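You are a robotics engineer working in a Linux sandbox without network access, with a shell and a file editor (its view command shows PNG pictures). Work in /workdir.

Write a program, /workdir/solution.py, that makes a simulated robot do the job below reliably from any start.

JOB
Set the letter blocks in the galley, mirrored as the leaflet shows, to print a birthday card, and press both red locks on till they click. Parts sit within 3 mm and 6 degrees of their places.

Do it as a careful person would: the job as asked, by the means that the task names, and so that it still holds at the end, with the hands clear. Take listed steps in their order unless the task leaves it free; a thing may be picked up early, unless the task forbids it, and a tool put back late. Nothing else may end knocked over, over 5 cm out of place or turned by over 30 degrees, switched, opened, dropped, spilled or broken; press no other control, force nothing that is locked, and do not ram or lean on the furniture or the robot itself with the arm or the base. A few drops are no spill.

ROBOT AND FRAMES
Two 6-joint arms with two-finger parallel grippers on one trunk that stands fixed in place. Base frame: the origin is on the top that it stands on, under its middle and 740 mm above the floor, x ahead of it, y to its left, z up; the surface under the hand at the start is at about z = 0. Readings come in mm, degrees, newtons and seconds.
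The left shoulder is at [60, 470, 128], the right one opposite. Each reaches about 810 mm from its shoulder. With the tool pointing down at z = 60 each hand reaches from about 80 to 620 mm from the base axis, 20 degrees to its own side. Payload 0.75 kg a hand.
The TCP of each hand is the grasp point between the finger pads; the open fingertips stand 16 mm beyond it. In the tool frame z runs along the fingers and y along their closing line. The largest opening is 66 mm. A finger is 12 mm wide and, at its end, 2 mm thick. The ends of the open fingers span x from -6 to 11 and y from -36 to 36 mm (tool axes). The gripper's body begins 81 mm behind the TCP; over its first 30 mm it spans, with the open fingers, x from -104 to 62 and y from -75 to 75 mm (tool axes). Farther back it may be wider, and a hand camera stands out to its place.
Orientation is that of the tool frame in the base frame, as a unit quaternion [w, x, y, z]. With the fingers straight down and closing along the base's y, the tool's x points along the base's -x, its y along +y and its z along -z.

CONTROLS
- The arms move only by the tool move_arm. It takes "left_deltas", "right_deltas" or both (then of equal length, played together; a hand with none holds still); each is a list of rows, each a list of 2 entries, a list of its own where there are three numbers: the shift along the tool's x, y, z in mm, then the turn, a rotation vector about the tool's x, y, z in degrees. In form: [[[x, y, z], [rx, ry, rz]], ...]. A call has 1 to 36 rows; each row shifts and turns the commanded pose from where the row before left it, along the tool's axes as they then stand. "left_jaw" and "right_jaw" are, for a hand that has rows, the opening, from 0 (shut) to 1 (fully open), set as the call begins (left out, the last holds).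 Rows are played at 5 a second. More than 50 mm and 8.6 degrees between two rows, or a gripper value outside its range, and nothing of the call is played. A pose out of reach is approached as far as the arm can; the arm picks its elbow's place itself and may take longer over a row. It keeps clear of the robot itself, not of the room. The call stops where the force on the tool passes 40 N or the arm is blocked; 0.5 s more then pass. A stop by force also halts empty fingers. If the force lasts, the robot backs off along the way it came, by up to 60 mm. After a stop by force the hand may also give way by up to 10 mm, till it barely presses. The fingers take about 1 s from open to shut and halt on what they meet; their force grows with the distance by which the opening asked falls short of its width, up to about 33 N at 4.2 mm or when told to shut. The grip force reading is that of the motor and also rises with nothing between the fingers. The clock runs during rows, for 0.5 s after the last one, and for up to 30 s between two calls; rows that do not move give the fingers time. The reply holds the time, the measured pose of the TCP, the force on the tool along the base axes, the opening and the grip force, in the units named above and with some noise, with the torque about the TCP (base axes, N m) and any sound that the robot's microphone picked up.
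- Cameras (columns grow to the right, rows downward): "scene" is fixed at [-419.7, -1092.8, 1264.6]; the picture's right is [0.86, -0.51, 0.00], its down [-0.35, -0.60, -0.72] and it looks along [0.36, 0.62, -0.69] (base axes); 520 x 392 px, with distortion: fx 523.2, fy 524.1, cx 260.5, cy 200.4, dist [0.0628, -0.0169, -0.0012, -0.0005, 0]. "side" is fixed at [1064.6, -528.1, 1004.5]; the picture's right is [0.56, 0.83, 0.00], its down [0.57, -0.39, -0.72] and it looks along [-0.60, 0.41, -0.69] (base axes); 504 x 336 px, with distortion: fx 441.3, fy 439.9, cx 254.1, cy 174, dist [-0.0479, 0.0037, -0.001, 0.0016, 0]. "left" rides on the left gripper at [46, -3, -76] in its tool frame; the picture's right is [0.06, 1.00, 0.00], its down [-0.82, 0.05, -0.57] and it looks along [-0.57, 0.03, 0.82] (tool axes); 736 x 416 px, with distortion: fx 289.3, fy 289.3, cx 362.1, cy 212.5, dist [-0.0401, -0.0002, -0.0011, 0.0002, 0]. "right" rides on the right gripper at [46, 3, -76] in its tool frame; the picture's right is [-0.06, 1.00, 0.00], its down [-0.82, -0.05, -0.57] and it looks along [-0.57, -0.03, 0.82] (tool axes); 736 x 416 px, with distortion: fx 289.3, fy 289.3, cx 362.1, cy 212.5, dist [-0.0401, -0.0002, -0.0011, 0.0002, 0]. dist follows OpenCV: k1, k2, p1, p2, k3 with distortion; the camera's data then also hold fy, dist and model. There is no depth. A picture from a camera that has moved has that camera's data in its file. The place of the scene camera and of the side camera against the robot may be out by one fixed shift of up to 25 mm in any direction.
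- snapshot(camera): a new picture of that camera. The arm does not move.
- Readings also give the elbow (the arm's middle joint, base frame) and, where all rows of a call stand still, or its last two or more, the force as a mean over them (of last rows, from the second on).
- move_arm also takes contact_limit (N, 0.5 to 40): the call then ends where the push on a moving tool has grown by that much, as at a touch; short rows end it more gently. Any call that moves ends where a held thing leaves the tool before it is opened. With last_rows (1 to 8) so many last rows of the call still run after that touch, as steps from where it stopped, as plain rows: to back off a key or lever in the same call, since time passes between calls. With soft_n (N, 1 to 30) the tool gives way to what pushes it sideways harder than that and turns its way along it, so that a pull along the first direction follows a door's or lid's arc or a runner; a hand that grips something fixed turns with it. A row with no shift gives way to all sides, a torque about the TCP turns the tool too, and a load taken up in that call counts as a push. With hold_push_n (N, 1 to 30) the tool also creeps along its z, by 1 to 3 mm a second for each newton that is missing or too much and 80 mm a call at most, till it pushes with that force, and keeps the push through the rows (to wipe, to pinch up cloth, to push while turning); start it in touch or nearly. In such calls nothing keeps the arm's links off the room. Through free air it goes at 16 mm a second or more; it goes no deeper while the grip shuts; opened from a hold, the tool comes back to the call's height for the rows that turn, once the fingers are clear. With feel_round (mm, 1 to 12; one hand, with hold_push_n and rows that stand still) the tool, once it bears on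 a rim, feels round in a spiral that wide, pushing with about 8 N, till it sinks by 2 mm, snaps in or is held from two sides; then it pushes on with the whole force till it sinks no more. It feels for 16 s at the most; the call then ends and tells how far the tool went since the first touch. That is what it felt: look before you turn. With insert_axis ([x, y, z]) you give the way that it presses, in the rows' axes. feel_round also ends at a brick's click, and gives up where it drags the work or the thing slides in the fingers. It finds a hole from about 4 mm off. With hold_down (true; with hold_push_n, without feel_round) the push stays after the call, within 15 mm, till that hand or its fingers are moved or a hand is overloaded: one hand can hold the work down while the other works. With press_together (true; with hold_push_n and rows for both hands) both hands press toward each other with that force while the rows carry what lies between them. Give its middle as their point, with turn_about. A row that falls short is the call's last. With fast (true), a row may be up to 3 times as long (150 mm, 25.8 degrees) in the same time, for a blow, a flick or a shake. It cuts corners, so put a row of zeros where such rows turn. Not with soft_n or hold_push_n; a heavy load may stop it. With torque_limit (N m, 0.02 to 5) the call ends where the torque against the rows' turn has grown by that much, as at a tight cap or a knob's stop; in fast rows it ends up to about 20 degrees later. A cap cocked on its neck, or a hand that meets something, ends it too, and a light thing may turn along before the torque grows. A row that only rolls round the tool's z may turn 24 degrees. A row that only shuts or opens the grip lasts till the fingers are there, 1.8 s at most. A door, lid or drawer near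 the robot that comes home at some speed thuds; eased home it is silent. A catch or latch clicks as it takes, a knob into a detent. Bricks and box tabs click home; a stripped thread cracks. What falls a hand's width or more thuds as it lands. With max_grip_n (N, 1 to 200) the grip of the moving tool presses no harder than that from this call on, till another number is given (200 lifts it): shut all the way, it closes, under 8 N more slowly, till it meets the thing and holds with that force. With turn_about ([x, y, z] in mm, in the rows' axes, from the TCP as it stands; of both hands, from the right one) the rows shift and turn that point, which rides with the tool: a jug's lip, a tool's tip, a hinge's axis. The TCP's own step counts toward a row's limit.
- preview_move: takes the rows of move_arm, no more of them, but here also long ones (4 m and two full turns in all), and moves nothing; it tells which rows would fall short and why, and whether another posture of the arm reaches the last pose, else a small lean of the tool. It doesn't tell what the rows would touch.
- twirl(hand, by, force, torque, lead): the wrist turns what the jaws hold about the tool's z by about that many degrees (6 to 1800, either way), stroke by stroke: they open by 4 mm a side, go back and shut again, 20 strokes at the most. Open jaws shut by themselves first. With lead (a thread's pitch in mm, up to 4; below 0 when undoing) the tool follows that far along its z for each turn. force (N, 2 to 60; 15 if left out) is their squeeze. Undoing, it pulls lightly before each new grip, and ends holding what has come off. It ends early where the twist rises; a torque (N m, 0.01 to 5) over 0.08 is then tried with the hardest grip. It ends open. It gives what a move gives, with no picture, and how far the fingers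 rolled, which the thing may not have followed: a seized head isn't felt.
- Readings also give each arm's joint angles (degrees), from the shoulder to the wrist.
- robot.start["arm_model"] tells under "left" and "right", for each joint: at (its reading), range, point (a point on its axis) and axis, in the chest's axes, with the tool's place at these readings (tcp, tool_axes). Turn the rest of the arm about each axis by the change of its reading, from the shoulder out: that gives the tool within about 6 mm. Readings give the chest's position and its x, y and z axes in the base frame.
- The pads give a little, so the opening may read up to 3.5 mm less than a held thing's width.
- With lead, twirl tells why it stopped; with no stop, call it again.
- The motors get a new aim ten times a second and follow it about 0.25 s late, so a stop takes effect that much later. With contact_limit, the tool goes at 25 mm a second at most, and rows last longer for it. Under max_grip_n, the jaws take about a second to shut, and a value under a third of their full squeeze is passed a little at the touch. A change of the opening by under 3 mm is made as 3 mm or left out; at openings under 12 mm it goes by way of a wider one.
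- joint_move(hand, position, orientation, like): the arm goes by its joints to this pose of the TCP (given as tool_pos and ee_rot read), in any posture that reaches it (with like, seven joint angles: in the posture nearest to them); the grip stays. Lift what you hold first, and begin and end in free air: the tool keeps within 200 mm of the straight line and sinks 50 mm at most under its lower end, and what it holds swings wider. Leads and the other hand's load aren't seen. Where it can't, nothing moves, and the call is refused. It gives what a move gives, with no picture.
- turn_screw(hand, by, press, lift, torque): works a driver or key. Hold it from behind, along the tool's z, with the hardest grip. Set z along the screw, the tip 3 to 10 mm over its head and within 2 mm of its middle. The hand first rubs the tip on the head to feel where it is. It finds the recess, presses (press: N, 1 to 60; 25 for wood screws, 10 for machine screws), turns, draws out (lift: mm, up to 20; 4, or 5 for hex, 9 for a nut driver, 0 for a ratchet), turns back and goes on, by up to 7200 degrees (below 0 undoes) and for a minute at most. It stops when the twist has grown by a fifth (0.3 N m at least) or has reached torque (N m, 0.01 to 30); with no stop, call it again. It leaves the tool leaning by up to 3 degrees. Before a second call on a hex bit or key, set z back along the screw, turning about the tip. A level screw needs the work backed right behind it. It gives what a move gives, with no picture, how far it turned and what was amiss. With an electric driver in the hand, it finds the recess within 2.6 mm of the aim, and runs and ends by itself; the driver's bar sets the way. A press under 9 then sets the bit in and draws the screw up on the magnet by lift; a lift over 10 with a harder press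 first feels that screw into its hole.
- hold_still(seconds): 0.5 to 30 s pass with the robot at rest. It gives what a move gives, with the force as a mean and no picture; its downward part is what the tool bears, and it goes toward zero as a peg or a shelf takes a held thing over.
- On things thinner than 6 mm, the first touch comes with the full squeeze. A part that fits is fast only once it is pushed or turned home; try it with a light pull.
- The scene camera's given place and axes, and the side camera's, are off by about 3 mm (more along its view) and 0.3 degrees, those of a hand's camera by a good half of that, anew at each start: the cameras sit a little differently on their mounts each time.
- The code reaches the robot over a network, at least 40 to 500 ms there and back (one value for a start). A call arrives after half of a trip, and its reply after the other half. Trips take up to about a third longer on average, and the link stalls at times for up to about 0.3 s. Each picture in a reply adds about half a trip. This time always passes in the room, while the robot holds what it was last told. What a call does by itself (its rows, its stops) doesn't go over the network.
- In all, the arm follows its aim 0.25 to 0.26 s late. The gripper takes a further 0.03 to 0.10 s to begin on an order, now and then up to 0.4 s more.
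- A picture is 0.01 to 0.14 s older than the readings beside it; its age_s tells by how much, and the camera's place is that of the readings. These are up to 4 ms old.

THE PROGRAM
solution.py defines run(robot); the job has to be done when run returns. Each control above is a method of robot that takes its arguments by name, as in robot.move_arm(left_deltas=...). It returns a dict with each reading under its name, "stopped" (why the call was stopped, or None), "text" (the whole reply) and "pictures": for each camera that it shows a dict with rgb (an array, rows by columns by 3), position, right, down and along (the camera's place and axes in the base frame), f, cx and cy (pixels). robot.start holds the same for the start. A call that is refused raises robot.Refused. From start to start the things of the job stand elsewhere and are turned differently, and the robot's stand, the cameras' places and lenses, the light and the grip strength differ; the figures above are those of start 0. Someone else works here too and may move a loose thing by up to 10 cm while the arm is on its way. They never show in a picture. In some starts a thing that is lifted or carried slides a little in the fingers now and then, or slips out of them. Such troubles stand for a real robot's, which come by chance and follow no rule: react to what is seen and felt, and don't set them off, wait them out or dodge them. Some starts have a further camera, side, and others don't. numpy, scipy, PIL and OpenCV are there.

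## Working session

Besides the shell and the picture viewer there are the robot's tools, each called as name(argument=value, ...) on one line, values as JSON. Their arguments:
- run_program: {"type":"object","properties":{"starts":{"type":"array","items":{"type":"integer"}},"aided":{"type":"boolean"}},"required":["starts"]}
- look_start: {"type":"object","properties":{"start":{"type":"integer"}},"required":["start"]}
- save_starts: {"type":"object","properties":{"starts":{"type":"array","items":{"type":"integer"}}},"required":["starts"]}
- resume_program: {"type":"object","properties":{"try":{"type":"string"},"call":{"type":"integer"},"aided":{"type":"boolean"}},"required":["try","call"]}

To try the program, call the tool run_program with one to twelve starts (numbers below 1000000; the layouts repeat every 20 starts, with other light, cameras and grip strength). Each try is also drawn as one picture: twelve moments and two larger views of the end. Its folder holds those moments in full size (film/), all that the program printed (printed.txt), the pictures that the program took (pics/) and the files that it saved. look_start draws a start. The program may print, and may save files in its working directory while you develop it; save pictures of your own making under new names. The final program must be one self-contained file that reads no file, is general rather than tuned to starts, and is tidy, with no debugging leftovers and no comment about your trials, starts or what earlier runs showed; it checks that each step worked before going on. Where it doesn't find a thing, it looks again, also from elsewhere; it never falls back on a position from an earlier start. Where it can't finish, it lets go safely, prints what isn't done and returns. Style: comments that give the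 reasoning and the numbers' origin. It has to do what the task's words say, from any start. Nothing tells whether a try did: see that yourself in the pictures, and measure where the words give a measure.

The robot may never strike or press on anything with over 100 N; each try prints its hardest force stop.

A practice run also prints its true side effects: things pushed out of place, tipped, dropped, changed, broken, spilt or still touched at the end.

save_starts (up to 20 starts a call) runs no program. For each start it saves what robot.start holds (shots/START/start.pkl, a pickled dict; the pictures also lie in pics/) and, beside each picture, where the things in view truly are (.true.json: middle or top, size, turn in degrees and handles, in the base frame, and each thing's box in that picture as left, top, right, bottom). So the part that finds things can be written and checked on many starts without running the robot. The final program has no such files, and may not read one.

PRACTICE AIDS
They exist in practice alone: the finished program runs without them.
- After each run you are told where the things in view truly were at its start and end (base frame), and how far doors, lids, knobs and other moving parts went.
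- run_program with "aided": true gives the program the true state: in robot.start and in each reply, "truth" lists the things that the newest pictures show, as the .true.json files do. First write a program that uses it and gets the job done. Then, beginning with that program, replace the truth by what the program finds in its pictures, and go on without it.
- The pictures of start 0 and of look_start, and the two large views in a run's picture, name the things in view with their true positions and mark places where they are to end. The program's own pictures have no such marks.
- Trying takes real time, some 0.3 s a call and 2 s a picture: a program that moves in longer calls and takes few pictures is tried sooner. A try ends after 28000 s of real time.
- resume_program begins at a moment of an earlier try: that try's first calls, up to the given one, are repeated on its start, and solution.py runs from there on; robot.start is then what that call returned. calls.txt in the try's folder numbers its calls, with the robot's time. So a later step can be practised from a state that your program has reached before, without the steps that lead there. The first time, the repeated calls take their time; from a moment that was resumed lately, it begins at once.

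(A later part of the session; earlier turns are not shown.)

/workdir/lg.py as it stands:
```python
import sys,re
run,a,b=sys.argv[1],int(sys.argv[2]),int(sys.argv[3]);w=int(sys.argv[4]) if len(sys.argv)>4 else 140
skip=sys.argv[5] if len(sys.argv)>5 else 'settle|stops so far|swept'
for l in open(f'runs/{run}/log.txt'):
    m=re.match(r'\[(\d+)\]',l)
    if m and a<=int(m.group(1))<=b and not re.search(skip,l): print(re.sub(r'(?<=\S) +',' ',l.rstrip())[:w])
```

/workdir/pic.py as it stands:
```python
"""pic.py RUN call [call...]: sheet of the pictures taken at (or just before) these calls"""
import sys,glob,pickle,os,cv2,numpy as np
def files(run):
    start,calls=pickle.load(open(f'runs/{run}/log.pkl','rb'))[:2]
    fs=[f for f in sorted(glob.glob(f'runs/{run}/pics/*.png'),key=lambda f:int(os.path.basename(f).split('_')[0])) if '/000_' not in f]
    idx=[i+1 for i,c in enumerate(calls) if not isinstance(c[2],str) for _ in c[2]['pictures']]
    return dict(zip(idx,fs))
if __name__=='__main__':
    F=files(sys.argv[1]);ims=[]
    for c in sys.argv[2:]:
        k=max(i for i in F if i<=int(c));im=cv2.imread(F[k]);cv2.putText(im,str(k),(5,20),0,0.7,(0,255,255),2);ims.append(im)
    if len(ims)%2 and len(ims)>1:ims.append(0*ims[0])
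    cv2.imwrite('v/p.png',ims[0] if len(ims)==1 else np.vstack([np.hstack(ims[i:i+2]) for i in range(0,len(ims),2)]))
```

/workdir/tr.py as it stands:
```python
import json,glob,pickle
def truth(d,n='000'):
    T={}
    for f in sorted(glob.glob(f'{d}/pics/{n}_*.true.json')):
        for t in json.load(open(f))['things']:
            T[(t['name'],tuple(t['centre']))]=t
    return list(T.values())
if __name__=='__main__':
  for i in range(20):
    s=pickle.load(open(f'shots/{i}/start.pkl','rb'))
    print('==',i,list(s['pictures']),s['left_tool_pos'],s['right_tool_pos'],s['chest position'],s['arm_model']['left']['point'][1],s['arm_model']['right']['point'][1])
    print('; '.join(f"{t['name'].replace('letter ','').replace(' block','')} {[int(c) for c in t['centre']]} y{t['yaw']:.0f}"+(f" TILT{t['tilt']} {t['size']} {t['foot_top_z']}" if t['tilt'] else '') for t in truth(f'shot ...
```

```bash
cd /workdir && python3 lg.py 017_start48 614 812 150 'settle|move_arm|preview|galley (left|right)|snapshot|press ' | head -70; python3 pic.py 017_start48 550 555 574 596
```

```text
[614] clicked True
[636] examine lock [238.57 539.08] 4 0
[655] examine lock [279.42 565.55] 4 0
[668] examine lock [297.42 525.55] 4 0
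[687] examine lock [362. 577.96] 4 0
[700] examine lock [390. 613.96] 4 0
[740] == the lock of BIRTHDAY left cost 0.00 lean 0 open 38 lock [290.33 470.38 -0.81]
[744] part lock [-7.3 -8.35 6.24 0.2 -0.71 -0. ] z 5.4 score 1.75
[746] part lock [-0.23 0.1 0.3 -0.12 -0.39 -0. ] z 5.7 score 1.68
[749] gripped 23.0 24.0
[751] held q 0.37 0.65 [ 0.02 -0.15 -1.93 -0.03 -0.56 -0. ]
[751] in hand [ 1.61 -0.15 0.34 -0.03 -0.94 -0. ]
[754] held q 0.58 0.59 [-0.47 0.07 1.63 -0. -0.56 -0. ]
[756] held q 0.65 0.65 [-0.42 0.11 1.38 0. 0.08 0. ]
[767] held q 0.61 0.63 [-0.08 0.05 1.37 -0.01 -1.12 -0. ]
[767] peck [0. 0.] [-1.47 0.61 -0.52 0.1 0.07 0.04]
[772] set the lock of BIRTHDAY q 0.81 seen 1.00 [-1.91 0.23 4.62 0.34 -0.45 0.04]
[772] set Y, letter 8 of BIRTHDAY q 0.99 seen 1.00 [ 0.01 -0.36 0.62 -0.18 -0.06 0.24]
[786] TEXT stopped in row 1 (left hand): the force on the tool passed its limit at 46 N (the readings are from after the stop); the commanded pose is 
[786] STOPPED stopped in row 1 (left hand): the force on the tool passed its limit at 46 N (the readings are from after the stop); the commanded pose 
[790] clicked False
[793] set the lock of BIRTHDAY q 0.91 seen 1.00 [-0.72 0.05 2.88 0.07 0.16 0.04]
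[804] TEXT heard: snap
[807] clicked True
[810] set H, letter 1 of HAPPY q 1.00 seen 1.00 [ 0.42 0.6 0.32 0.06 -0.35 0.01]
[810] set A, letter 2 of HAPPY q 0.99 seen 1.00 [ 0.57 -0.23 0.24 -0.02 -0.43 -0.03]
[810] set P, letter 3 of HAPPY q 1.00 seen 1.00 [ 0.61 0.12 0.18 -0.04 0.01 0.08]
[810] set P, letter 4 of HAPPY q 1.00 seen 1.00 [ 0.36 0.44 -0.08 0.04 0.65 0.01]
[810] set Y, letter 5 of HAPPY q 1.00 seen 1.00 [-0.03 0.07 0.1 0.14 0.16 0.05]
[810] set the lock of HAPPY q 0.74 seen 1.00 [ 0.98 -0.74 1.97 -0.16 0.36 -0.33]
```

View /workdir/v/p.png

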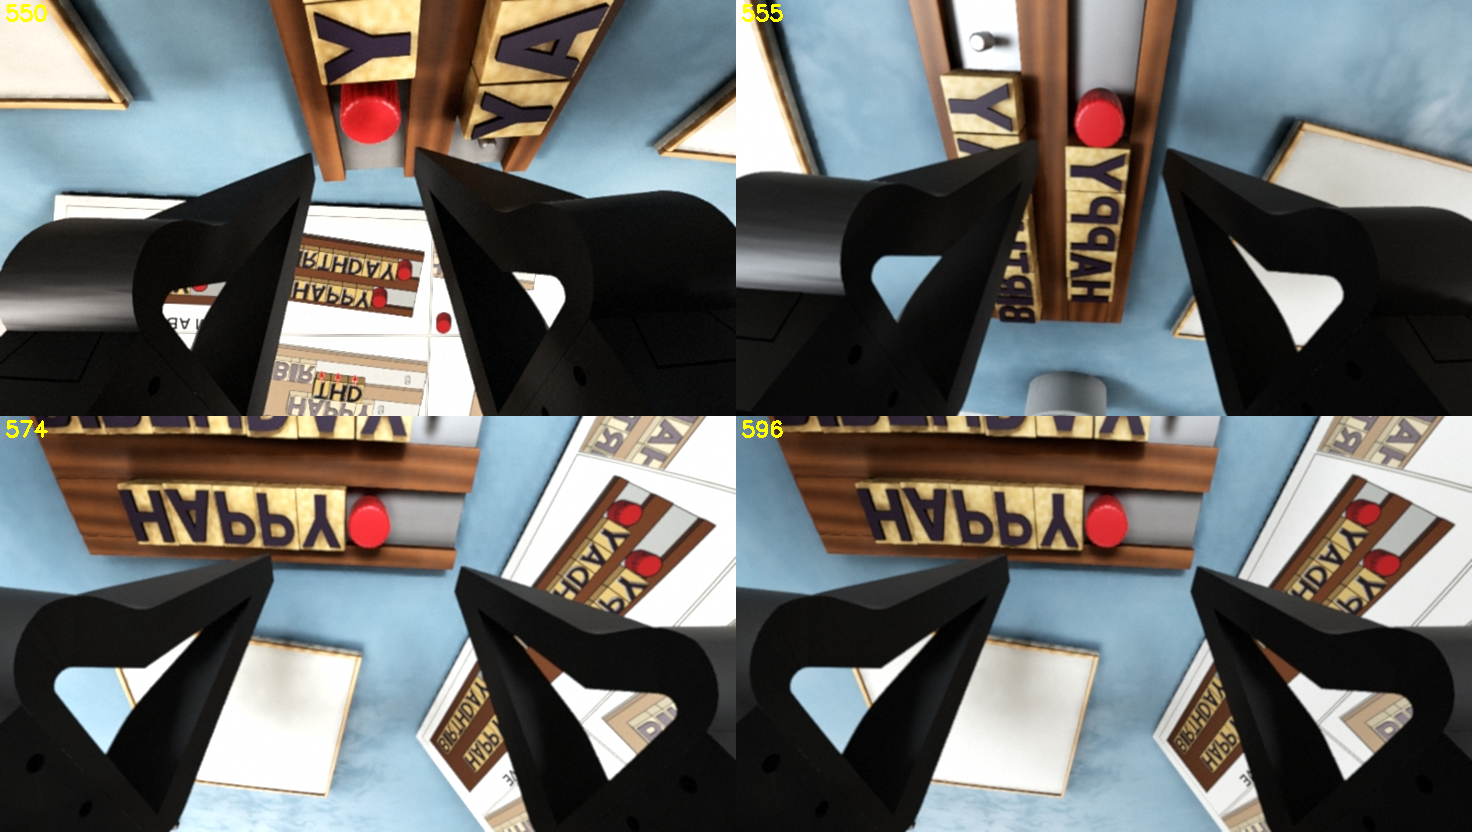

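```bash
cd /workdir && python3 lg.py 017_start48 555 561 170 'move_arm|preview|snapshot' | head -30; echo ...; python3 lg.py 017_start48 577 583 170 'move_arm|preview|snapshot' | head -30; echo ...;  python3 lg.py 017_start48 599 611 170 'move_arm|preview|snapshot' | head -30; cat trace.py; cat src/z_debug.py
```

```text
[555] galley left doubt 0.9 q 1.00 n 274 ends 34/34 True [-0.09 -0.13 0.29 -0.07 0.05 0.1 ]
[557] settle 0 [-0.61 -1.15 0.83 0.1 -0.04 0.28]
[561] press 12.6 -0.09913730669106258
...
[577] galley left doubt 0.8 q 1.00 n 269 ends 34/34 True [-0.5 -0.42 0.29 -0.08 0.08 -0.04]
[579] settle 0 [ 0.57 -0.44 0.35 -0.02 -0.06 0.18]
[583] press 13.1 -0.3873999561398591
...
[599] galley left doubt 0.8 q 0.99 n 270 ends 34/34 True [-0.55 -0.2 0.31 -0.08 0.08 -0.04]
[601] settle 0 [ 1.13 -1.75 -3.93 -0.5 -0.38 0.2 ]
[602] settle 1 [ 0.21 -1.17 -3.71 -0.37 -0.05 0.09]
[603] settle 2 [ 0.11 0.68 -2.67 0.34 0.04 -0.25]
[607] press 11.2 0.10208203602965682
[608] press 16.4 -0.2632305317445969
[609] press 21.0 -0.22908919458058108
[610] press 24.6 -0.20884835379328592
[611] TEXT heard: snap
from replay import *
run,a,b=sys.argv[1],int(sys.argv[2]),int(sys.argv[3])
g=source(run);g['log']=lambda *x:(print('   ',*x) if a<=len(g['_CALLS'])<=b and not x[0].startswith(('    ','  swept','TEXT')) else 0)
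J=[];old=g['Arm'].follow
def follow(self,path,*ar,**k):
    q0=self.q.copy();r=old(self,path,*ar,**k);n=len(g['_CALLS']);job=J[0]
    if a<=n<=b and job.scene.held:
        def at(q):
            T=g['inverse'](job.scene.galley)@job.calibration.tool(self.hand,q)@job.scene.held.T
            return T[:3,3]-min((p.T for p in job.scene.places if p.found is None),key=lambda P:g['apart'](P,T))[:3,3]
        print(n,'want',at(path[-1]).round(1),'got',at(self.q).round(1),'dq',(path[-1]-q0).round(2),'err',(self.q-path[-1]).round(1),'F',r0.calls[n-1][2].get(self.hand+'_wrist_force'))
    return r
g['Arm'].follow=follow
r=r0=Robot(run,b+1);job=g['Job'](g['_Spy'](r));J.append(job)
try:job.do()
except End:pass
print({h:(x.q.round(),x.bias) for h,x in job.arms.items()})


import pickle as _pickle, traceback as _tb
np.set_printoptions(linewidth=200, suppress=True, precision=2)
_CALLS, _LOG, _TRUTH = [], [], {}
def log(*a): _LOG.append(" ".join(str(x) for x in (f"[{len(_CALLS)}]", *a)))
def save(name, im): cv2.imwrite(f"dbg_{name}.png", im)
class _Spy:
    def __init__(s, robot): s._r = robot; s.start = robot.start; s.Refused = robot.Refused
    def __getattr__(s, name):
        def call(**kw):
            try: r = getattr(s._r, name)(**kw)
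            except s.Refused as e:
                _CALLS.append((name, kw, str(e))); log('REFUSED', name, e); raise
            c = dict(r); c['pictures'] = {k: {a: b for a, b in v.items() if a != 'rgb'} for k, v in (r.get('pictures') or {}).items()}
            _CALLS.append((name, kw, c))
            extra = [l for l in r['text'].split('\n') if not l.startswith(('left', 'right', 'chest', 'time', 'every', 'taken', 'stops so far'))]
            if extra: log('TEXT', *extra)
            return r
        return call
_run = run
def run(robot):
    spy = _Spy(robot)
    try:
        _run(spy)
        if 'truth' in robot.start: spy.snapshot(camera='scene')
    except Exception: print(_tb.format_exc()[-700:])
    finally:
        print(sum('SETBACK' in l for l in _LOG), 'setbacks')
        open('log.txt', 'w').write('\n'.join(_LOG))
        _pickle.dump(({**robot.start, 'pictures': {k: v for k, v in robot.start['pictures'].items() if k in ('left', 'right')}}, _CALLS), open('log.pkl', 'wb'))
```

```bash
cd /workdir && grep -n "parts" runs/017_start48/log.txt | head -3 | cut -c1-900; ls runs/017_start48 | head; sed -n '614,740p' runs/017_start48/calls.txt | grep snapshot | cut -c1-60 | head -50
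```

```text
42:[77] parts A[286. 356.   4.]/-33/1.62 A[230. 366.   6.]/167/1.61 T[209. 199.   1.]/89/1.57 Y[355. 425.   3.]/-91/1.65 Y[418. 202.   2.]/31/1.62 H[419. 305.   0.]/8/1.60 R[232. 253.   4.]/23/1.61 P[ 237. -297.    3.]/-24/1.62 B[ 267. -363.   -1.]/107/1.60 H[ 343. -301.    6.]/100/1.65 I[ 404. -200.    1.]/23/1.36 P[ 311. -138.    3.]/-42/1.63 D[ 266. -189.    4.]/5/1.60 lock[ 215. -160.    0.]/-0/1.67
calls.txt
dbg_bare.png
film
film.png
log.pkl
log.txt
pics
printed.txt
solution.py
617 973.0 s snapshot
620 977.0 s snapshot
623 982.1 s snapshot
626 988.0 s snapshot
629 994.8 s snapshot
632 998.0 s snapshot
636 1011.3 s snapshot
639 1021.1 s snapshot
642 1026.4 s snapshot
645 1035.1 s snapshot
648 1044.4 s snapshot
651 1048.7 s snapshot
655 1061.6 s snapshot
658 1067.3 s snapshot
661 1076.3 s snapshot
664 1080.7 s snapshot
668 1093.6 s snapshot
671 1103.2 s snapshot
674 1108.1 s snapshot
677 1116.5 s snapshot
680 1125.3 s snapshot
683 1129.4 s snapshot
687 1142.1 s snapshot
690 1147.6 s snapshot
693 1156.3 s snapshot
696 1160.5 s snapshot
700 1174.9 s snapshot
703 1183.9 s snapshot
708 1191.6 s snapshot
711 1195.1 s snapshot
714 1199.9 s snapshot
717 1204.3 s snapshot
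720 1209.7 s snapshot
723 1214.1 s snapshot
726 1219.2 s snapshot
729 1222.8 s snapshot
734 1231.0 s snapshot
737 1234.9 s snapshot
740 1239.5 s snapshot
```

```bash
cd /workdir && python3 pic.py 017_start48 617 620 623 626 740 744; cat src/b_vision.py | cut -c1-200
```

```text
# ---------------------------------------------------------------------------------------------- pictures

WOOD, RED, SCARLET, INKLESS = range(4)      # a picture's feature layers


class Picture:
    """A hand camera's picture, with its feature layers and the mask of what may be measured."""

    def __init__(self, data):
        self.lens = np.array([[data["f"], 0, data["cx"]], [0, data["fy"], data["cy"]], [0, 0, 1]])
        self.dist = np.array(data["dist"], float)
        axes = np.array([data["right"], data["down"], data["along"]]).T
        self.read = pose(Rotation.from_matrix(axes), data["position"])      # the camera's pose as the motors tell it
        self.rgb = np.asarray(data["rgb"], np.uint8)
        self.free = np.ones(self.rgb.shape[:2], np.uint8)
        r, g, b = cv2.split(cv2.GaussianBlur(self.rgb.astype(np.float32), (0, 0), 0.7))
        # Red less blue tells wood from the grey, white and blue around it, also in shade. A lock has as little green
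        # as blue, wood has more. The last layer tells bare wood from the dark letters at any brightness.
        self.layers = cv2.merge([r - b, r, r - g - 1.5 * np.maximum(g - b, 0),
                                 0.6 * np.log(r + 20) + 2 * (r - b) / (r + b + 20)])

    def project(self, points):
        """Pixels of points in the camera's frame."""
        depth = np.maximum(points[..., 2], 1.0)
        x, y = points[..., 0] / depth, points[..., 1] / depth
        k1, k2, p1, p2, _ = self.dist
        r = np.minimum(x * x + y * y, 4)
        g = 1 + k1 * r + k2 * r * r
        u = np.stack([x * g + 2 * p1 * x * y + p2 * (r + 2 * x * x), y * g + p1 * (r + 2 * y * y) + 2 * p2 * x * y], -1)
        return u * np.diag(self.lens)[:2] + self.lens[:2, 2]

    @staticmethod
    def sample(image, pixels):
        u = pixels.astype(np.float32)
        if u.ndim == 2:
            return cv2.remap(image, u[None, :, 0], u[None, :, 1], cv2.INTER_LINEAR)[0]
        return cv2.remap(image, u[..., 0], u[..., 1], cv2.INTER_LINEAR)

    def plan(self, image, T, xs, ys, z):
        """The image as it falls on the plane at height z of the frame T (given in the camera's frame)."""
        x, y = np.meshgrid(xs, ys)
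        return self.sample(image, self.project(apply(T, np.stack([x, y, np.full_like(x, z, float)], -1))))

    def hide(self, mask, points, margin):
        """Strikes the hull of these points (camera frame) from a mask."""
        if points[:, 2].min() > 10:
            hull = cv2.convexHull(np.round(self.project(points)).astype(np.int32))
            cv2.fillConvexPoly(mask, hull, 0)
            cv2.polylines(mask, [hull], True, 0, 2 * margin + 1)

    def hide_fingers(self, tool, opening, margin):
        """Strikes the fingers, given the tool's pose in the camera's frame, and the picture's border."""
        self.free[:] = 1
        for side in (1, -1):
            outline = np.array([(7.9, 4.4, 16), (7.5, 0, 16), (-1.3, 0, 16), (-13.9, 1, -19), (19, 36, -35)])
            a, b, c, d, e = self.project(apply(tool, (outline + (0, opening / 2, 0)) * (1, side, 1)))
            far = a[0] + side * 900
            polygon = np.array([a, b, c, c + 5 * (d - c), (far, 900), (far, e[1] - 12), e])
            cv2.fillPoly(self.free, [np.round(polygon).astype(np.int32)], 0)
        self.free = cv2.erode(self.free, np.ones((2 * margin + 1,) * 2, np.uint8), borderValue=0)


# ---------------------------------------------------------------------------------------------- edge models
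# A model takes the camera's place in the thing's frame and gives rows of: a point on an edge, the edge's
# direction, the direction in which the layer falls off across it, and the layer.

def outline_edges(polygon, z, step, inset, layer):
    rows = []
    polygon = np.array(polygon, float)
    for a, b in zip(polygon, np.roll(polygon, -1, 0)):
        length = np.linalg.norm(b - a)
        d = (b - a) / length
        spare = min(inset, length / 2)
        n = max(1, round((length - 2 * spare) / step))
        for s in spare + (length - 2 * spare) * (np.arange(n) + 0.5) / n:
            rows.append([*(a + d * s), z, *d, 0, d[1], -d[0], 0, layer])
    return np.array(rows)


def box_edges(extent):
    """The twelve edges of a box that stands on the origin, each with the normals of its two faces."""
    rows, normals, axes = [], [], np.eye(3)
    for k, s, t in itertools.product(range(3), (1, -1), (1, -1)):
        a, b = s * axes[k - 1], t * axes[k - 2]
        for along in np.linspace(-1, 1, round(extent[k] - 3)) * (extent[k] / 2 - 2):
            rows.append([*((a + b + axes[Z]) * extent / 2 + along * axes[k]), *axes[k], *(a + b), WOOD])
            normals.append([a, b])
    return np.array(rows), np.array(normals)


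def facing(edges, eye):
    return np.sum(edges[:, 6:9] * (eye - edges[:, :3]), 1) > 0


GALLEY_EDGES = outline_edges(GALLEY_OUTLINE, RAIL_TOP, 2.0, 1.0, WOOD)
GLYPH_EDGES = {k: np.vstack([outline_edges(c, BLOCK_TOP, 1.0, 0.8, RED) for c in GLYPHS[k]]) for k in GLYPHS}
BODY_EDGES = {k: box_edges(np.array([WIDTH[k], BLOCK_LENGTH, BODY_TOP])) for k in GLYPHS}


def block_edges(letter, eye, body=True):
    """The letter, unless it is seen edge on or from behind, and the body's silhouette."""
    glyph = GLYPH_EDGES[letter].copy()
    glyph[facing(glyph, eye), 2] = BODY_TOP         # where the letter's wall is seen, the colour changes at its foot
    glyph[:, 6:9] *= -1
    box, normals = BODY_EDGES[letter]
    seen = np.einsum("nij,nj->ni", normals, eye - box[:, :3]) > 0
    box = box[seen[:, 0] != seen[:, 1]]
    if unit(eye - (0, 0, BLOCK_TOP))[Z] < 0.25:
        return box
    return np.vstack([glyph, box]) if body else glyph


def lock_edges(eye):
    """The cylinder's silhouette: the far side of its top, the near side of its foot and the two lines between."""
    radius = LOCK_RADIUS - 0.45         # flutes, rounded edges and blur make it look this much slimmer
    a = np.radians(np.arange(0, 360, 5.0))
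    out = np.c_[np.cos(a), np.sin(a), 0 * a]
    rim = np.c_[radius * out, np.cross([0, 0, 1], out), out, np.full(len(a), SCARLET)]
    wall = facing(rim, eye)
    rim[:, 2] = np.where(wall, 0 if eye[2] > 0 else LOCK_TOP, LOCK_TOP if eye[2] > LOCK_TOP else 0)
    distance = math.hypot(eye[0], eye[1])
    if distance < 1.5 * LOCK_RADIUS:
        return rim
    sides = []
    for sign in (1, -1):
        b = math.atan2(eye[1], eye[0]) + sign * math.acos(radius / distance)
        n = np.array([math.cos(b), math.sin(b), 0])
        sides += [[*(radius * n + (0, 0, z)), 0, 0, 1, *n, SCARLET] for z in np.arange(2, LOCK_TOP - 1, 1.5)]
    return np.vstack([rim, sides])


def part_edges(kind, body=True):
    return lock_edges if kind == LOCK else lambda eye: block_edges(kind, eye, body)


@dataclass
class Fit:
    T: np.ndarray           # the thing in the camera's frame
    cov: np.ndarray
    edges: np.ndarray
    seen: np.ndarray        # the edge points in view
    good: np.ndarray        # those that the picture bears out

    @property
    def quality(self):
        """The share borne out; a thing that is mostly hidden can't score high."""
        return self.good.sum() / max(self.seen.sum(), 40)


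def find_edges(picture, mask, T, edges, reach):
    """Looks across each edge, up to reach pixels either way, for the strongest step near it."""
    points = edges[:, :3]
    u = picture.project(apply(T, points))
    along = unit(picture.project(apply(T, points + 0.1 * edges[:, 3:6])) - u)
    across = np.c_[along[:, 1], -along[:, 0]]
    across *= np.sign(np.sum(across * (picture.project(apply(T, points + 0.1 * edges[:, 6:9])) - u), 1))[:, None]
    steps = np.arange(-reach - 1, reach + 1.01, 0.5)
    line = u[:, None] + steps[None, :, None] * across[:, None]
    i = np.arange(len(edges))
    profile = sum(picture.sample(picture.layers, line + k * along[:, None]) for k in (-1, 0, 1)) / 3
    profile = profile[i, :, edges[:, 9].astype(int)]
    fall, steps = profile[:, :-2] - profile[:, 2:], steps[1:-1]
    peak = (fall[:, 1:-1] >= fall[:, :-2]) & (fall[:, 1:-1] > fall[:, 2:])
    score = np.where(peak, fall[:, 1:-1] * np.exp(-0.5 * (steps[1:-1] / reach) ** 2), 0)
    k = score.argmax(1) + 1
    a, b, c = fall[i, k - 1], fall[i, k], fall[i, k + 1]
    offset = steps[k] + 0.25 * (a - c) / np.minimum(a - 2 * b + c, -1e-6)
    seen = (picture.sample(mask, u) > 0) & (apply(T, points)[:, 2] > 20)
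    found = seen & (score.max(1) > 0) & (b > 3)          # 3 grey levels a pixel stand clear of the grain
    return u, across, offset, seen, found


NUDGES = [twist(0.01 * e) for e in np.eye(6)]


def fit_edges(picture, model, prior, cov, reaches, start=None, mask=None):
    """The pose that best agrees with the picture's edges and with a prior pose of covariance cov.

    Blur makes bright areas a little wider; that is fitted along, for each layer."""
    mask = picture.free if mask is None else mask
    T = prior if start is None else start
    weight = np.eye(9) / 0.25 ** 2
    weight[:6, :6] = np.linalg.inv(cov)
    x = np.zeros(9)
    for reach in reaches:
        edges = model(inverse(T)[:3, 3])
        u, across, offset, seen, found = find_edges(picture, mask, T, edges, reach)
        J = np.stack([np.sum((picture.project(apply(T @ n, edges[:, :3])) - u) * across, 1) / 0.01 for n in NUDGES]
                     + [edges[:, 9] == layer for layer in (WOOD, RED, SCARLET)], 1)
        off_prior = np.r_[untwist(inverse(prior) @ T), 0, 0, 0]
        x[:6] = 0
        for scale in np.geomspace(reach, max(0.5, reach / 5), 5):
            w = found / (1 + ((offset - J @ x) / scale) ** 2) ** 2 / max(0.6, reach / 3) ** 2
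            H = J.T @ (J * w[:, None]) + weight
            x = np.linalg.solve(H, J.T @ (w * offset) - weight @ off_prior)
        T = T @ twist(x[:6])
    return Fit(T, np.linalg.inv(H)[:6, :6], edges, seen, found & (abs(offset - J @ x) < 1))


def spread(*sigmas):
    return np.diag(np.square(np.array(sigmas, float)))


def pixels_per_mm(picture, T):
    return picture.lens[0, 0] / max(T[2, 3], 50)


# ---------------------------------------------------------------------------------------------- searching

def galley_template(step, angle):
    """+1 on the galley's wood, -1 in its channels and in a band round it."""
    half = round(152 / step)
    layers = np.zeros((2, 2 * half + 1, 2 * half + 1), np.uint8)
    for layer, polygon in zip(layers, (GALLEY_OUTLINE, [(-134, -70), (134, -70), (134, 70), (-134, 70)])):
        points = np.array(polygon) @ turn(Z, angle)[:2, :2].T / step + half
        cv2.fillPoly(layer, [np.round(points * 16).astype(np.int32)], 1, shift=4)
    return 2 * layers[0].astype(np.float32) - layers[1]


def galley_wood(picture):
    """+1 for reddish-brown, -1 for anything else; 0 where hidden, and on the blocks' yellower wood."""
    r, g, b = cv2.split(picture.rgb.astype(np.float32))
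    brown = (r - b > 0.25 * (r + 10)) & (g - b > 0.1 * (r - b))
    return np.where(brown, g - b < 0.58 * (r - b), -1.0).astype(np.float32) * picture.free


def search_galley(pictures, cameras, centre, radius, angles, step):
    """The best-matching galley poses, one for each angle, from the pictures laid together on the rails' plane."""
    span = np.arange(-radius - 152, radius + 152 + step / 2, step)
    xs, ys = centre[0] + span, centre[1] + span
    total = weight = 0
    for picture, camera in zip(pictures, cameras):
        view = picture.plan(galley_wood(picture), inverse(camera), xs, ys, RAIL_TOP)
        total, weight = total + view, weight + abs(view)
    mosaic = (total / np.maximum(weight, 1)).astype(np.float32)
    found = []
    for angle in angles:
        template = galley_template(step, angle)
        _, score, _, (i, j) = cv2.minMaxLoc(cv2.matchTemplate(mosaic, template, cv2.TM_CCORR))
        half = len(template) // 2
        found.append((score * step ** 2, shift(xs[i + half], ys[j + half]) @ turn(Z, angle)))
    return sorted(found, key=lambda f: -f[0])


class LetterMatcher:
    """Correlates round patches of a top view with every letter at every tenth degree."""
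    STEP, RADIUS = 1.5, 14      # mm a pixel, pixels

    def __init__(self):
        span = np.arange(-self.RADIUS, self.RADIUS + 1)
        i, j = np.meshgrid(span, span)
        inside = np.hypot(i, j) <= self.RADIUS
        self.i, self.j = i[inside], j[inside]
        self.keys, patterns, masks = [], [], []
        for letter, contours in GLYPHS.items():
            drawing = np.ones((256, 256), np.float32)       # 4 pixels a millimetre
            cv2.fillPoly(drawing, [np.round(np.array(c) * 4 + 128).astype(np.int32) for c in contours], 0)
            drawing = cv2.GaussianBlur(drawing, (0, 0), 3.5)
            for angle in range(0, 180 if letter in SYMMETRIC else 360, 10):
                p = np.c_[self.i, self.j] * self.STEP @ turn(Z, angle)[:2, :2]
                mask = np.all(abs(p) < size(letter)[:2] / 2, 1)
                pattern = Picture.sample(drawing, p * 4 + 128)
                self.keys.append((letter, angle))
                patterns.append(unit((pattern - pattern[mask].mean()) * mask))
                masks.append(mask)
        self.patterns, self.masks = np.float32(patterns).T, np.float32(masks).T
        bare = np.maximum(self.patterns, 0)
        self.bare = bare / bare.sum(0)

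    def scores(self, view, wood, rows, columns):
        """Faint patterns score low, and so do those that have no wood round the letter."""
        around = rows[:, None] + self.j, columns[:, None] + self.i
        patches = view[around] - view[around].mean(1, keepdims=True)
        count = self.masks.sum(0)
        variance = np.square(patches) @ self.masks - np.square(patches @ self.masks) / count
        match = patches @ self.patterns / np.sqrt(variance + 0.015 * count)
        return match * np.minimum(1, np.float32(wood[around]) @ self.bare / 0.7)


MATCHER = LetterMatcher()


def peaks(scores, places, least, distance):
    """Indices of the best scores, no two of them closer than distance."""
    kept = []
    for k in np.argsort(-scores):
        if scores[k] < least:
            break
        if all(np.linalg.norm(places[k] - places[other]) > distance for other in kept):
            kept.append(k)
    return kept


def disc_mean(view, radius):
    n = math.ceil(radius)
    disc = np.float32(np.hypot(*np.mgrid[-n:n + 1, -n:n + 1]) <= radius)
    return cv2.filter2D(np.float32(view), -1, disc / disc.sum(), borderType=cv2.BORDER_CONSTANT)


def lock_red(layers):
    """1 for full red; the lamp's glare turns it pink, which counts for less."""
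    redness = layers[..., SCARLET] / (layers[..., RED] + 25)
    return np.float32(np.where(redness > 0.3, 1, 0.6 * (redness > 0.12)))


def reaches_for(picture, T, error):
    """Search widths in pixels that close in from an error in millimetres."""
    return np.geomspace(max(3.0, error * pixels_per_mm(picture, T)), 2, 4)


def fit_askew(picture, kind, T, mask):
    """The best fit of a part that may lean on a rim or a rail, given where its top is."""
    top = shift(z=size(kind)[Z])
    guesses = [T @ top @ turn(Z, way) @ turn(X, 14) @ turn(Z, -way) @ inverse(top) for way in range(0, 360, 60)]
    return max((fit_edges(picture, part_edges(kind), guess, spread(4, 4, 6, 8, 8, 6), reaches_for(picture, T, 3.5), mask=mask)
                for guess in guesses), key=lambda fit: fit.quality)


def search_parts(picture, T, x_range, y_range, cov, mask=None, kinds=None):
    """Blocks and locks that stand upright near z = 0 of the frame T (given in the camera's frame): (kind, fit, score)."""
    mask = picture.free if mask is None else mask
    step, border = MATCHER.STEP, MATCHER.RADIUS + 1
    xs, ys = (np.arange(low - border * step, high + border * step, step) for low, high in (x_range, y_range))
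    blur = max(0.3, 0.5 * pixels_per_mm(picture, T @ shift(np.mean(x_range), np.mean(y_range))))
    layers = cv2.GaussianBlur(picture.layers, (0, 0), blur)
    inner = np.zeros((len(ys), len(xs)), bool)
    inner[border:-border, border:-border] = True
    found = []

    def refine(kind, row, column, angle, score):
        guess = T @ shift(xs[column], ys[row]) @ turn(Z, angle)
        fit = fit_edges(picture, part_edges(kind), guess, cov, reaches_for(picture, guess, 2.5), mask=mask)
        if fit.quality < 0.8 and score > 0.7 and kind not in ("I", LOCK) and pixels_per_mm(picture, guess) > 1.7:
            askew = fit_askew(picture, kind, fit.T, mask)
            fit = askew if askew.quality > fit.quality + 0.15 else fit
        return kind, fit, score + fit.quality - 0.1 * (kind == "I")      # any letter's stroke passes for an I

    letters = [k for k in kinds or GLYPHS if k != LOCK]
    if letters:
        view = picture.plan(layers, T, xs, ys, BLOCK_TOP - 1)
        visible = picture.plan(mask, T, xs, ys, BLOCK_TOP - 1)
        tan = view[..., WOOD] > 0.22 * (view[..., RED] + 10)
        rows, columns = np.nonzero(inner & (disc_mean(tan, 12) > 0.1) & (disc_mean(visible, 10) > 0.97))
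        if len(rows):
            # Where the lamp glares on a block, its wood is nearly white and its letter only a little darker.
            scores = np.maximum(MATCHER.scores(view[..., INKLESS], tan, rows, columns),
                                MATCHER.scores(view[..., RED] / 100, tan | (view[..., RED] > 200), rows, columns))
            scores[:, [letter not in letters for letter, _ in MATCHER.keys]] = -1
            places = np.c_[rows, columns] * step
            for k in peaks(scores.max(1), places, 0.55, 14):
                # Similar letters peak at slightly different places: try the best few that differ.
                near = np.nonzero(np.linalg.norm(places - places[k], axis=1) < 5)[0]
                best = scores[near].max(0)
                trials = []
                for t in np.argsort(-best):
                    letter, angle = MATCHER.keys[t]
                    if len(trials) == 3 or best[t] < best.max() - 0.2:
                        break
                    if all(letter != l or abs((angle - a + 180) % 360 - 180) > 40 for l, a, _ in trials):
                        trials.append((letter, angle, t))
                found.append(max((refine(l, rows[n], columns[n], a, best[t]) for l, a, t in trials
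                                  for n in [near[scores[near, t].argmax()]]), key=lambda f: f[2]))
    if kinds is None or LOCK in kinds:
        # A lock is red both where its top and where its foot would be.
        red = lock_red(layers)
        cover = sum(disc_mean(picture.plan(red, T, xs, ys, z), LOCK_RADIUS / step) for z in (0, LOCK_TOP)) / 2
        cover *= inner & (picture.plan(mask, T, xs, ys, LOCK_TOP) > 0)
        rows, columns = np.nonzero((cover > 0.7) & (cover == cv2.dilate(cover, np.ones((9, 9)))))
        for k in peaks(cover[rows, columns], np.c_[rows, columns] * step, 0.7, 22)[:8]:
            found.append(refine(LOCK, rows[k], columns[k], 0, cover[rows[k], columns[k]]))
    # Of two finds that overlap only the better one stands.
    found = [f for f in found if f[1].quality > 0.6 and f[2] > 1.42]
    places = np.array([(inverse(T) @ fit.T)[:2, 3] for _, fit, _ in found])
    return [found[k] for k in peaks(np.array([f[2] for f in found]), places, 0, 16)]


def colour_cover(picture, kind, T, xs, ys, mask):
    """Where a part's colour fills a patch too wide for a tray's rim, at half a part's height over the frame T."""
    r, g, b = cv2.split(cv2.GaussianBlur(picture.rgb.astype(np.float32), (0, 0), 1))
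    coloured = lock_red(picture.layers) == 1 if kind == LOCK else (r - b > 0.2 * (r + 10)) & (g - b > 0.58 * (r - b))
    view, step = picture.plan(np.float32(coloured) * mask, T, xs, ys, 12), xs[1] - xs[0]
    return disc_mean(view, 18 / step) * (cv2.dilate(disc_mean(view, 6 / step), np.ones((7, 7))) > 0.9)


def ways_to_lie(kind):
    """A part's poses on each of its faces at every 15 degrees, with its middle at the origin."""
    faces = [turn(X, angle) for angle in (0, 90, 180)]
    if kind != LOCK:
        faces += [turn(X, 270), turn(Y, 90), turn(Y, 270)]
    return [turn(Z, angle) @ face @ shift(z=-size(kind)[Z] / 2) for face in faces
            for angle in range(0, 1 if kind == LOCK and abs(face[Z, Z]) > 0.5 else 360, 15)]


def marking(picture, kind, T):
    """Whether the letter, or a lock's hole, is where this pose has it: from 1 to -1, and 0 if it faces away.

    A part's outline is the same when it is turned end for end, so only this tells which way it lies."""
    eye = inverse(T)[:3, 3]
    if kind == LOCK:
        points, view = np.array([(x, y, 0) for x in (-1, 1) for y in (-1, 1)]), -unit(eye)[Z]
    else:
        points, view = GLYPH_EDGES[kind][:, :3] - 1.5 * GLYPH_EDGES[kind][:, 6:9], unit(eye - (0, 0, BLOCK_TOP))[Z]
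    values = picture.sample(picture.layers, picture.project(apply(T, points)))
    if kind == LOCK:
        around = picture.sample(picture.layers, picture.project(apply(T, 6 * points)))
        dark = values[:, RED] < 0.7 * np.median(around[:, RED])
    else:
        dark = values[:, WOOD] < 0.15 * (values[:, RED] + 10)
    return (2 * dark.mean() - 1) * (view > 0.2)


def fit_lying(picture, kind, T, error, mask):
    """The fit of a part that lies on any face, from a pose that may be off by about this error."""
    about = shift(z=-size(kind)[Z] / 2)
    to_part = np.stack([untwist(inverse(about) @ nudge @ about) / 0.01 for nudge in NUDGES], 1)
    cov = to_part @ spread(*[error] * 3, *[1.5 * error] * 3) @ to_part.T
    return fit_edges(picture, part_edges(kind), T, cov, reaches_for(picture, T, error), mask=mask)


def finger_offset(pictures, tool):
    """How far the open fingers lie from where the camera's given place puts them (tool frame).

    They are black and stay put in the picture, so the brightest value of each pixel shows them cleanly."""
    picture = pictures[0]
    light = cv2.GaussianBlur(np.max([p.rgb.mean(2) for p in pictures], 0).astype(np.float32), (0, 0), 0.7)
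    points, normals = [], []
    for side in (1, -1):
        for a, b, n in (((14.1, 22.6, -19.1), (7.9, 4.4, 16), 14), ((7.5, 0, 16), (-1.3, 0, 16), 8),
                        ((-1.3, 0, 16), (-13.9, 3.4, -19.1), 14)):
            line = (np.linspace(a, b, n + 4)[2:-2] + (0, FULL_OPENING / 2, 0)) * (1, side, 1)
            d = unit(np.diff(picture.project(apply(tool, line[[0, -1]])), axis=0)[0])
            points.append(line)
            normals.append(np.tile(side * np.array([-d[1], d[0]]), (n, 1)))
    points, normals = np.vstack(points), np.vstack(normals)
    offset = np.zeros(3)
    for step, width in ((1.0, 2.5), (0.5, 1.5), (0.2, 1.0), (0.07, 0.8)):
        n = 6 if step == 1 else 3
        trials = offset + step * np.array(list(itertools.product(range(-n, n + 1), repeat=3)))
        u = picture.project(apply(tool, trials[:, None] + points))
        outside, inside = (picture.sample(light, u + s * width * normals) for s in (1, -1))
        offset = trials[np.sum((outside - inside) / (outside + inside + 40), 1).argmax()]
    return offset


def leaflet_plane(pictures, cameras):
    """The leaflet as x = a + b y + c z, from print matched between pictures and triangulated; None if not seen."""
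    sift, matcher, views, cloud = cv2.SIFT_create(), cv2.BFMatcher(), [], [np.zeros((0, 3))]
    for picture, camera in zip(pictures, cameras):
        keys, codes = sift.detectAndCompute(cv2.cvtColor(picture.rgb, cv2.COLOR_RGB2GRAY), picture.free)
        if len(keys) > 10:
            u = cv2.undistortPoints(np.array([k.pt for k in keys])[:, None], picture.lens, picture.dist)[:, 0]
            views.append((camera[:3, 3], unit(np.c_[u, np.ones(len(u))] @ camera[:3, :3].T), codes))
    for (a, rays_a, codes_a), (b, rays_b, codes_b) in itertools.combinations(views, 2):
        pairs = [m for m, n in matcher.knnMatch(codes_a, codes_b, k=2) if m.distance < 0.75 * n.distance]
        u, v = rays_a[[m.queryIdx for m in pairs]], rays_b[[m.trainIdx for m in pairs]]
        cos = np.sum(u * v, 1)
        s = (u @ (b - a) - cos * (v @ (b - a))) / (1 - cos * cos + 1e-9)
        t = cos * s - v @ (b - a)
        on_a, on_b = a + u * s[:, None], b + v * t[:, None]
        cloud.append(on_a[(np.linalg.norm(on_a - on_b, axis=1) < 2) & (cos < 0.99) & (s > 50) & (t > 50)])
    cloud = np.vstack(cloud)
    cloud = cloud[(cloud[:, 2] > 35) & (cloud[:, 0] > 300) & (cloud[:, 0] < 800)]       # above the parts, on the table
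    if len(cloud) < 25:
        return None
    A, random, best = np.c_[np.ones(len(cloud)), cloud[:, 1:]], np.random.default_rng(0), np.zeros(len(cloud), bool)
    for _ in range(400):
        three = random.choice(len(cloud), 3, replace=False)
        plane = np.linalg.lstsq(A[three], cloud[three, 0], rcond=None)[0]
        on = abs(A @ plane - cloud[:, 0]) < 3
        if on.sum() > best.sum() and abs(plane[1]) < 0.5 and 0.1 < plane[2] < 1.2:
            best = on
    return np.linalg.lstsq(A[best], cloud[best, 0], rcond=None)[0] if best.sum() >= 25 else None
```

View /workdir/v/p.png

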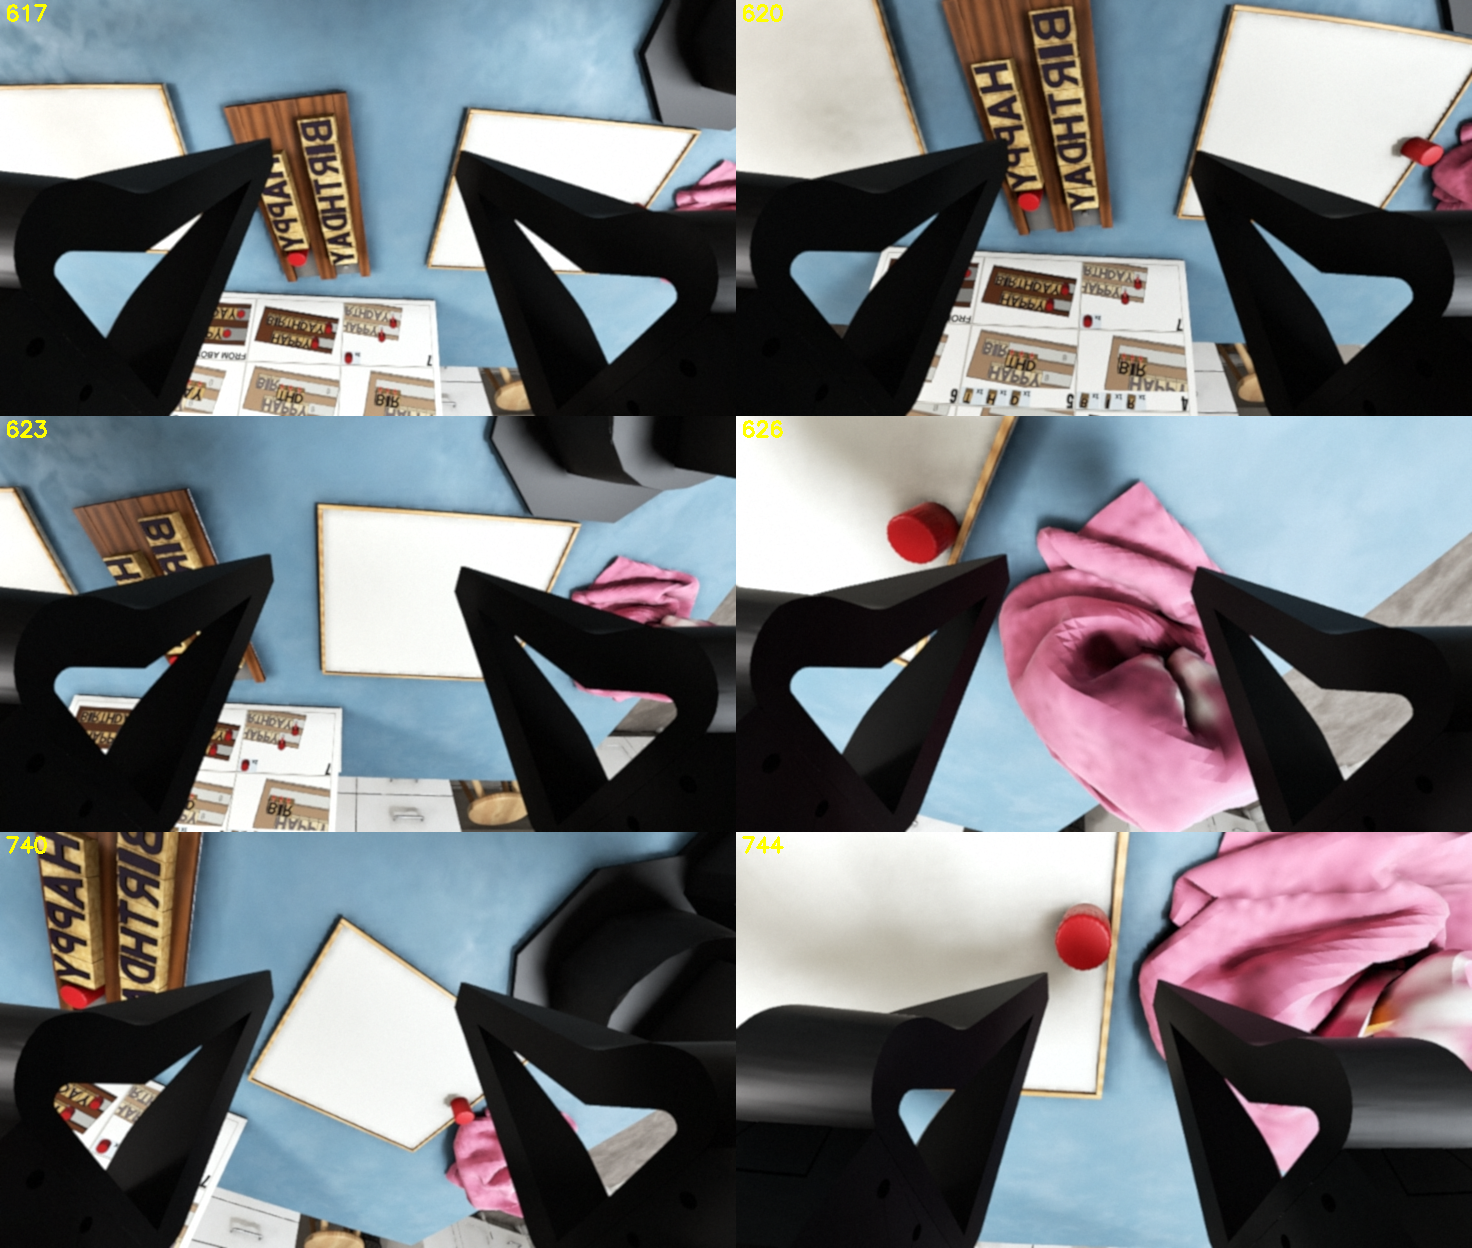

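```bash
cd /workdir && grep snapshot runs/017_start48/calls.txt | head -12 | tr '\n' ';'; cat pic.py; cat replay.py; cat t_dbg.py; python3 pic.py 017_start48 $(grep snapshot runs/017_start48/calls.txt | head -4 | cut -d' ' -f1)
```

```text
5 7.0 s snapshot;8 9.9 s snapshot;11 12.7 s snapshot;14 16.0 s snapshot;17 18.8 s snapshot;20 21.7 s snapshot;23 24.5 s snapshot;26 27.6 s snapshot;29 35.9 s snapshot;32 40.4 s snapshot;35 47.6 s snapshot;38 53.2 s snapshot;"""pic.py RUN call [call...]: sheet of the pictures taken at (or just before) these calls"""
import sys,glob,pickle,os,cv2,numpy as np
def files(run):
    start,calls=pickle.load(open(f'runs/{run}/log.pkl','rb'))[:2]
    fs=[f for f in sorted(glob.glob(f'runs/{run}/pics/*.png'),key=lambda f:int(os.path.basename(f).split('_')[0])) if '/000_' not in f]
    idx=[i+1 for i,c in enumerate(calls) if not isinstance(c[2],str) for _ in c[2]['pictures']]
    return dict(zip(idx,fs))
if __name__=='__main__':
    F=files(sys.argv[1]);ims=[]
    for c in sys.argv[2:]:
        k=max(i for i in F if i<=int(c));im=cv2.imread(F[k]);cv2.putText(im,str(k),(5,20),0,0.7,(0,255,255),2);ims.append(im)
    if len(ims)%2 and len(ims)>1:ims.append(0*ims[0])
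    cv2.imwrite('v/p.png',ims[0] if len(ims)==1 else np.vstack([np.hstack(ims[i:i+2]) for i in range(0,len(ims),2)]))
"""replays a logged run with the solution.py that made it; collects every fit"""
import pickle,glob,cv2,sys,os,numpy as np
np.set_printoptions(linewidth=200,suppress=True,precision=2)
class Refused(Exception):pass
class End(BaseException):pass
class Robot:
    Refused=Refused
    def __init__(s,run,stop=10**9):
        s.start,s.calls=pickle.load(open(f'runs/{run}/log.pkl','rb'))[:2];s.i=0;s.stop=stop
        s.files=[f for f in sorted(glob.glob(f'runs/{run}/pics/*.png'),key=lambda f:int(os.path.basename(f).split('_')[0])) if '/000_' not in f];s.k=0
    def __getattr__(s,name):
        def call(**kw):
            if s.i>=min(len(s.calls),s.stop) or s.calls[s.i][0]!=name:raise End(f'{s.i} {name}')
            r=s.calls[s.i][2];s.i+=1
            if isinstance(r,str):raise Refused(r)
            for c in r['pictures'].values():c['rgb']=cv2.imread(s.files[s.k])[:,:,::-1].copy();s.k+=1
            return r
        return call
def source(run=None):
    text=open(f'runs/{run}/solution.py').read() if run else ''.join(open(f).read() for f in sorted(glob.glob('src/*.py')))
    g={'__name__':'builtins'};exec(compile(text,'sol','exec'),g);g['save']=lambda n,im:cv2.imwrite(f'v/{n}.png',im);return g
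def replay(run,stop=10**9,quiet=False,g=None):
    g=g or source(run);r=Robot(run,stop)
    if quiet:g['log']=lambda *a:0
    job=g['Job'](g['_Spy'](r))
    try:job.do()
    except (End,g['Setback']) as e:print('END',repr(e))
    return g,job,r
if __name__=='__main__':replay(sys.argv[1])
from replay import *
from pic import files
from tr import truth
g=source();L=[];g['log']=lambda *a:L.append(' '.join(map(str,a)))
r=Robot('016_start23');job=g['Job'](g['_Spy'](r))
try:job.explore()
except End as e:print(e)
print(*[l[:150] for l in L if 'False' in l or 'calib' in l][-8:],sep='\n');print(L[-1][:600])
globals().update({k:v for k,v in g.items() if not k.startswith('__')})
def pics(run,calls,job):
    F=files(run);C=pickle.load(open(f'runs/{run}/log.pkl','rb'))[1];out=[]
    for c in calls:
        hand,d=next(iter(C[c-1][2]['pictures'].items()));p=Picture({**d,'rgb':cv2.imread(F[c])[:,:,::-1].copy()});a=job.arms[hand]
        p.q=joints(hand,a.correction@p.read@inverse(job.calibration.mounts[hand]));p.hand=hand;p.hide_fingers(inverse(job.calibration.mount(hand)),66,3);out.append(p)
    return out
import time;t=time.time();L.clear();job.scene.make_out(pics('016_start23',(603,606,609,613),job),'I',(465,-359));print(*L,time.time()-t,sep='\n')
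part=job.scene.parts[-1];P=job.planner.plans(part,job.scene.places[6],job.scene.parts[:-1],[])
print([(p.hand,round(p.cost,2),p.tipped) for p in P[:5]])
F,e=footing('I',part.T)
for spin in(0,180,90,270):print(spin,[f"{job.planner.strain('right',part.T@F@grasp_pose(part,spin,l)):.1f}" for l in(-40,-32,-16,0,16,32)],[f"{finger_room(part.T@F@grasp_pose(part,spin,l),42,job.scene.parts[:-1]):.0f}" for l in (0,)])
```

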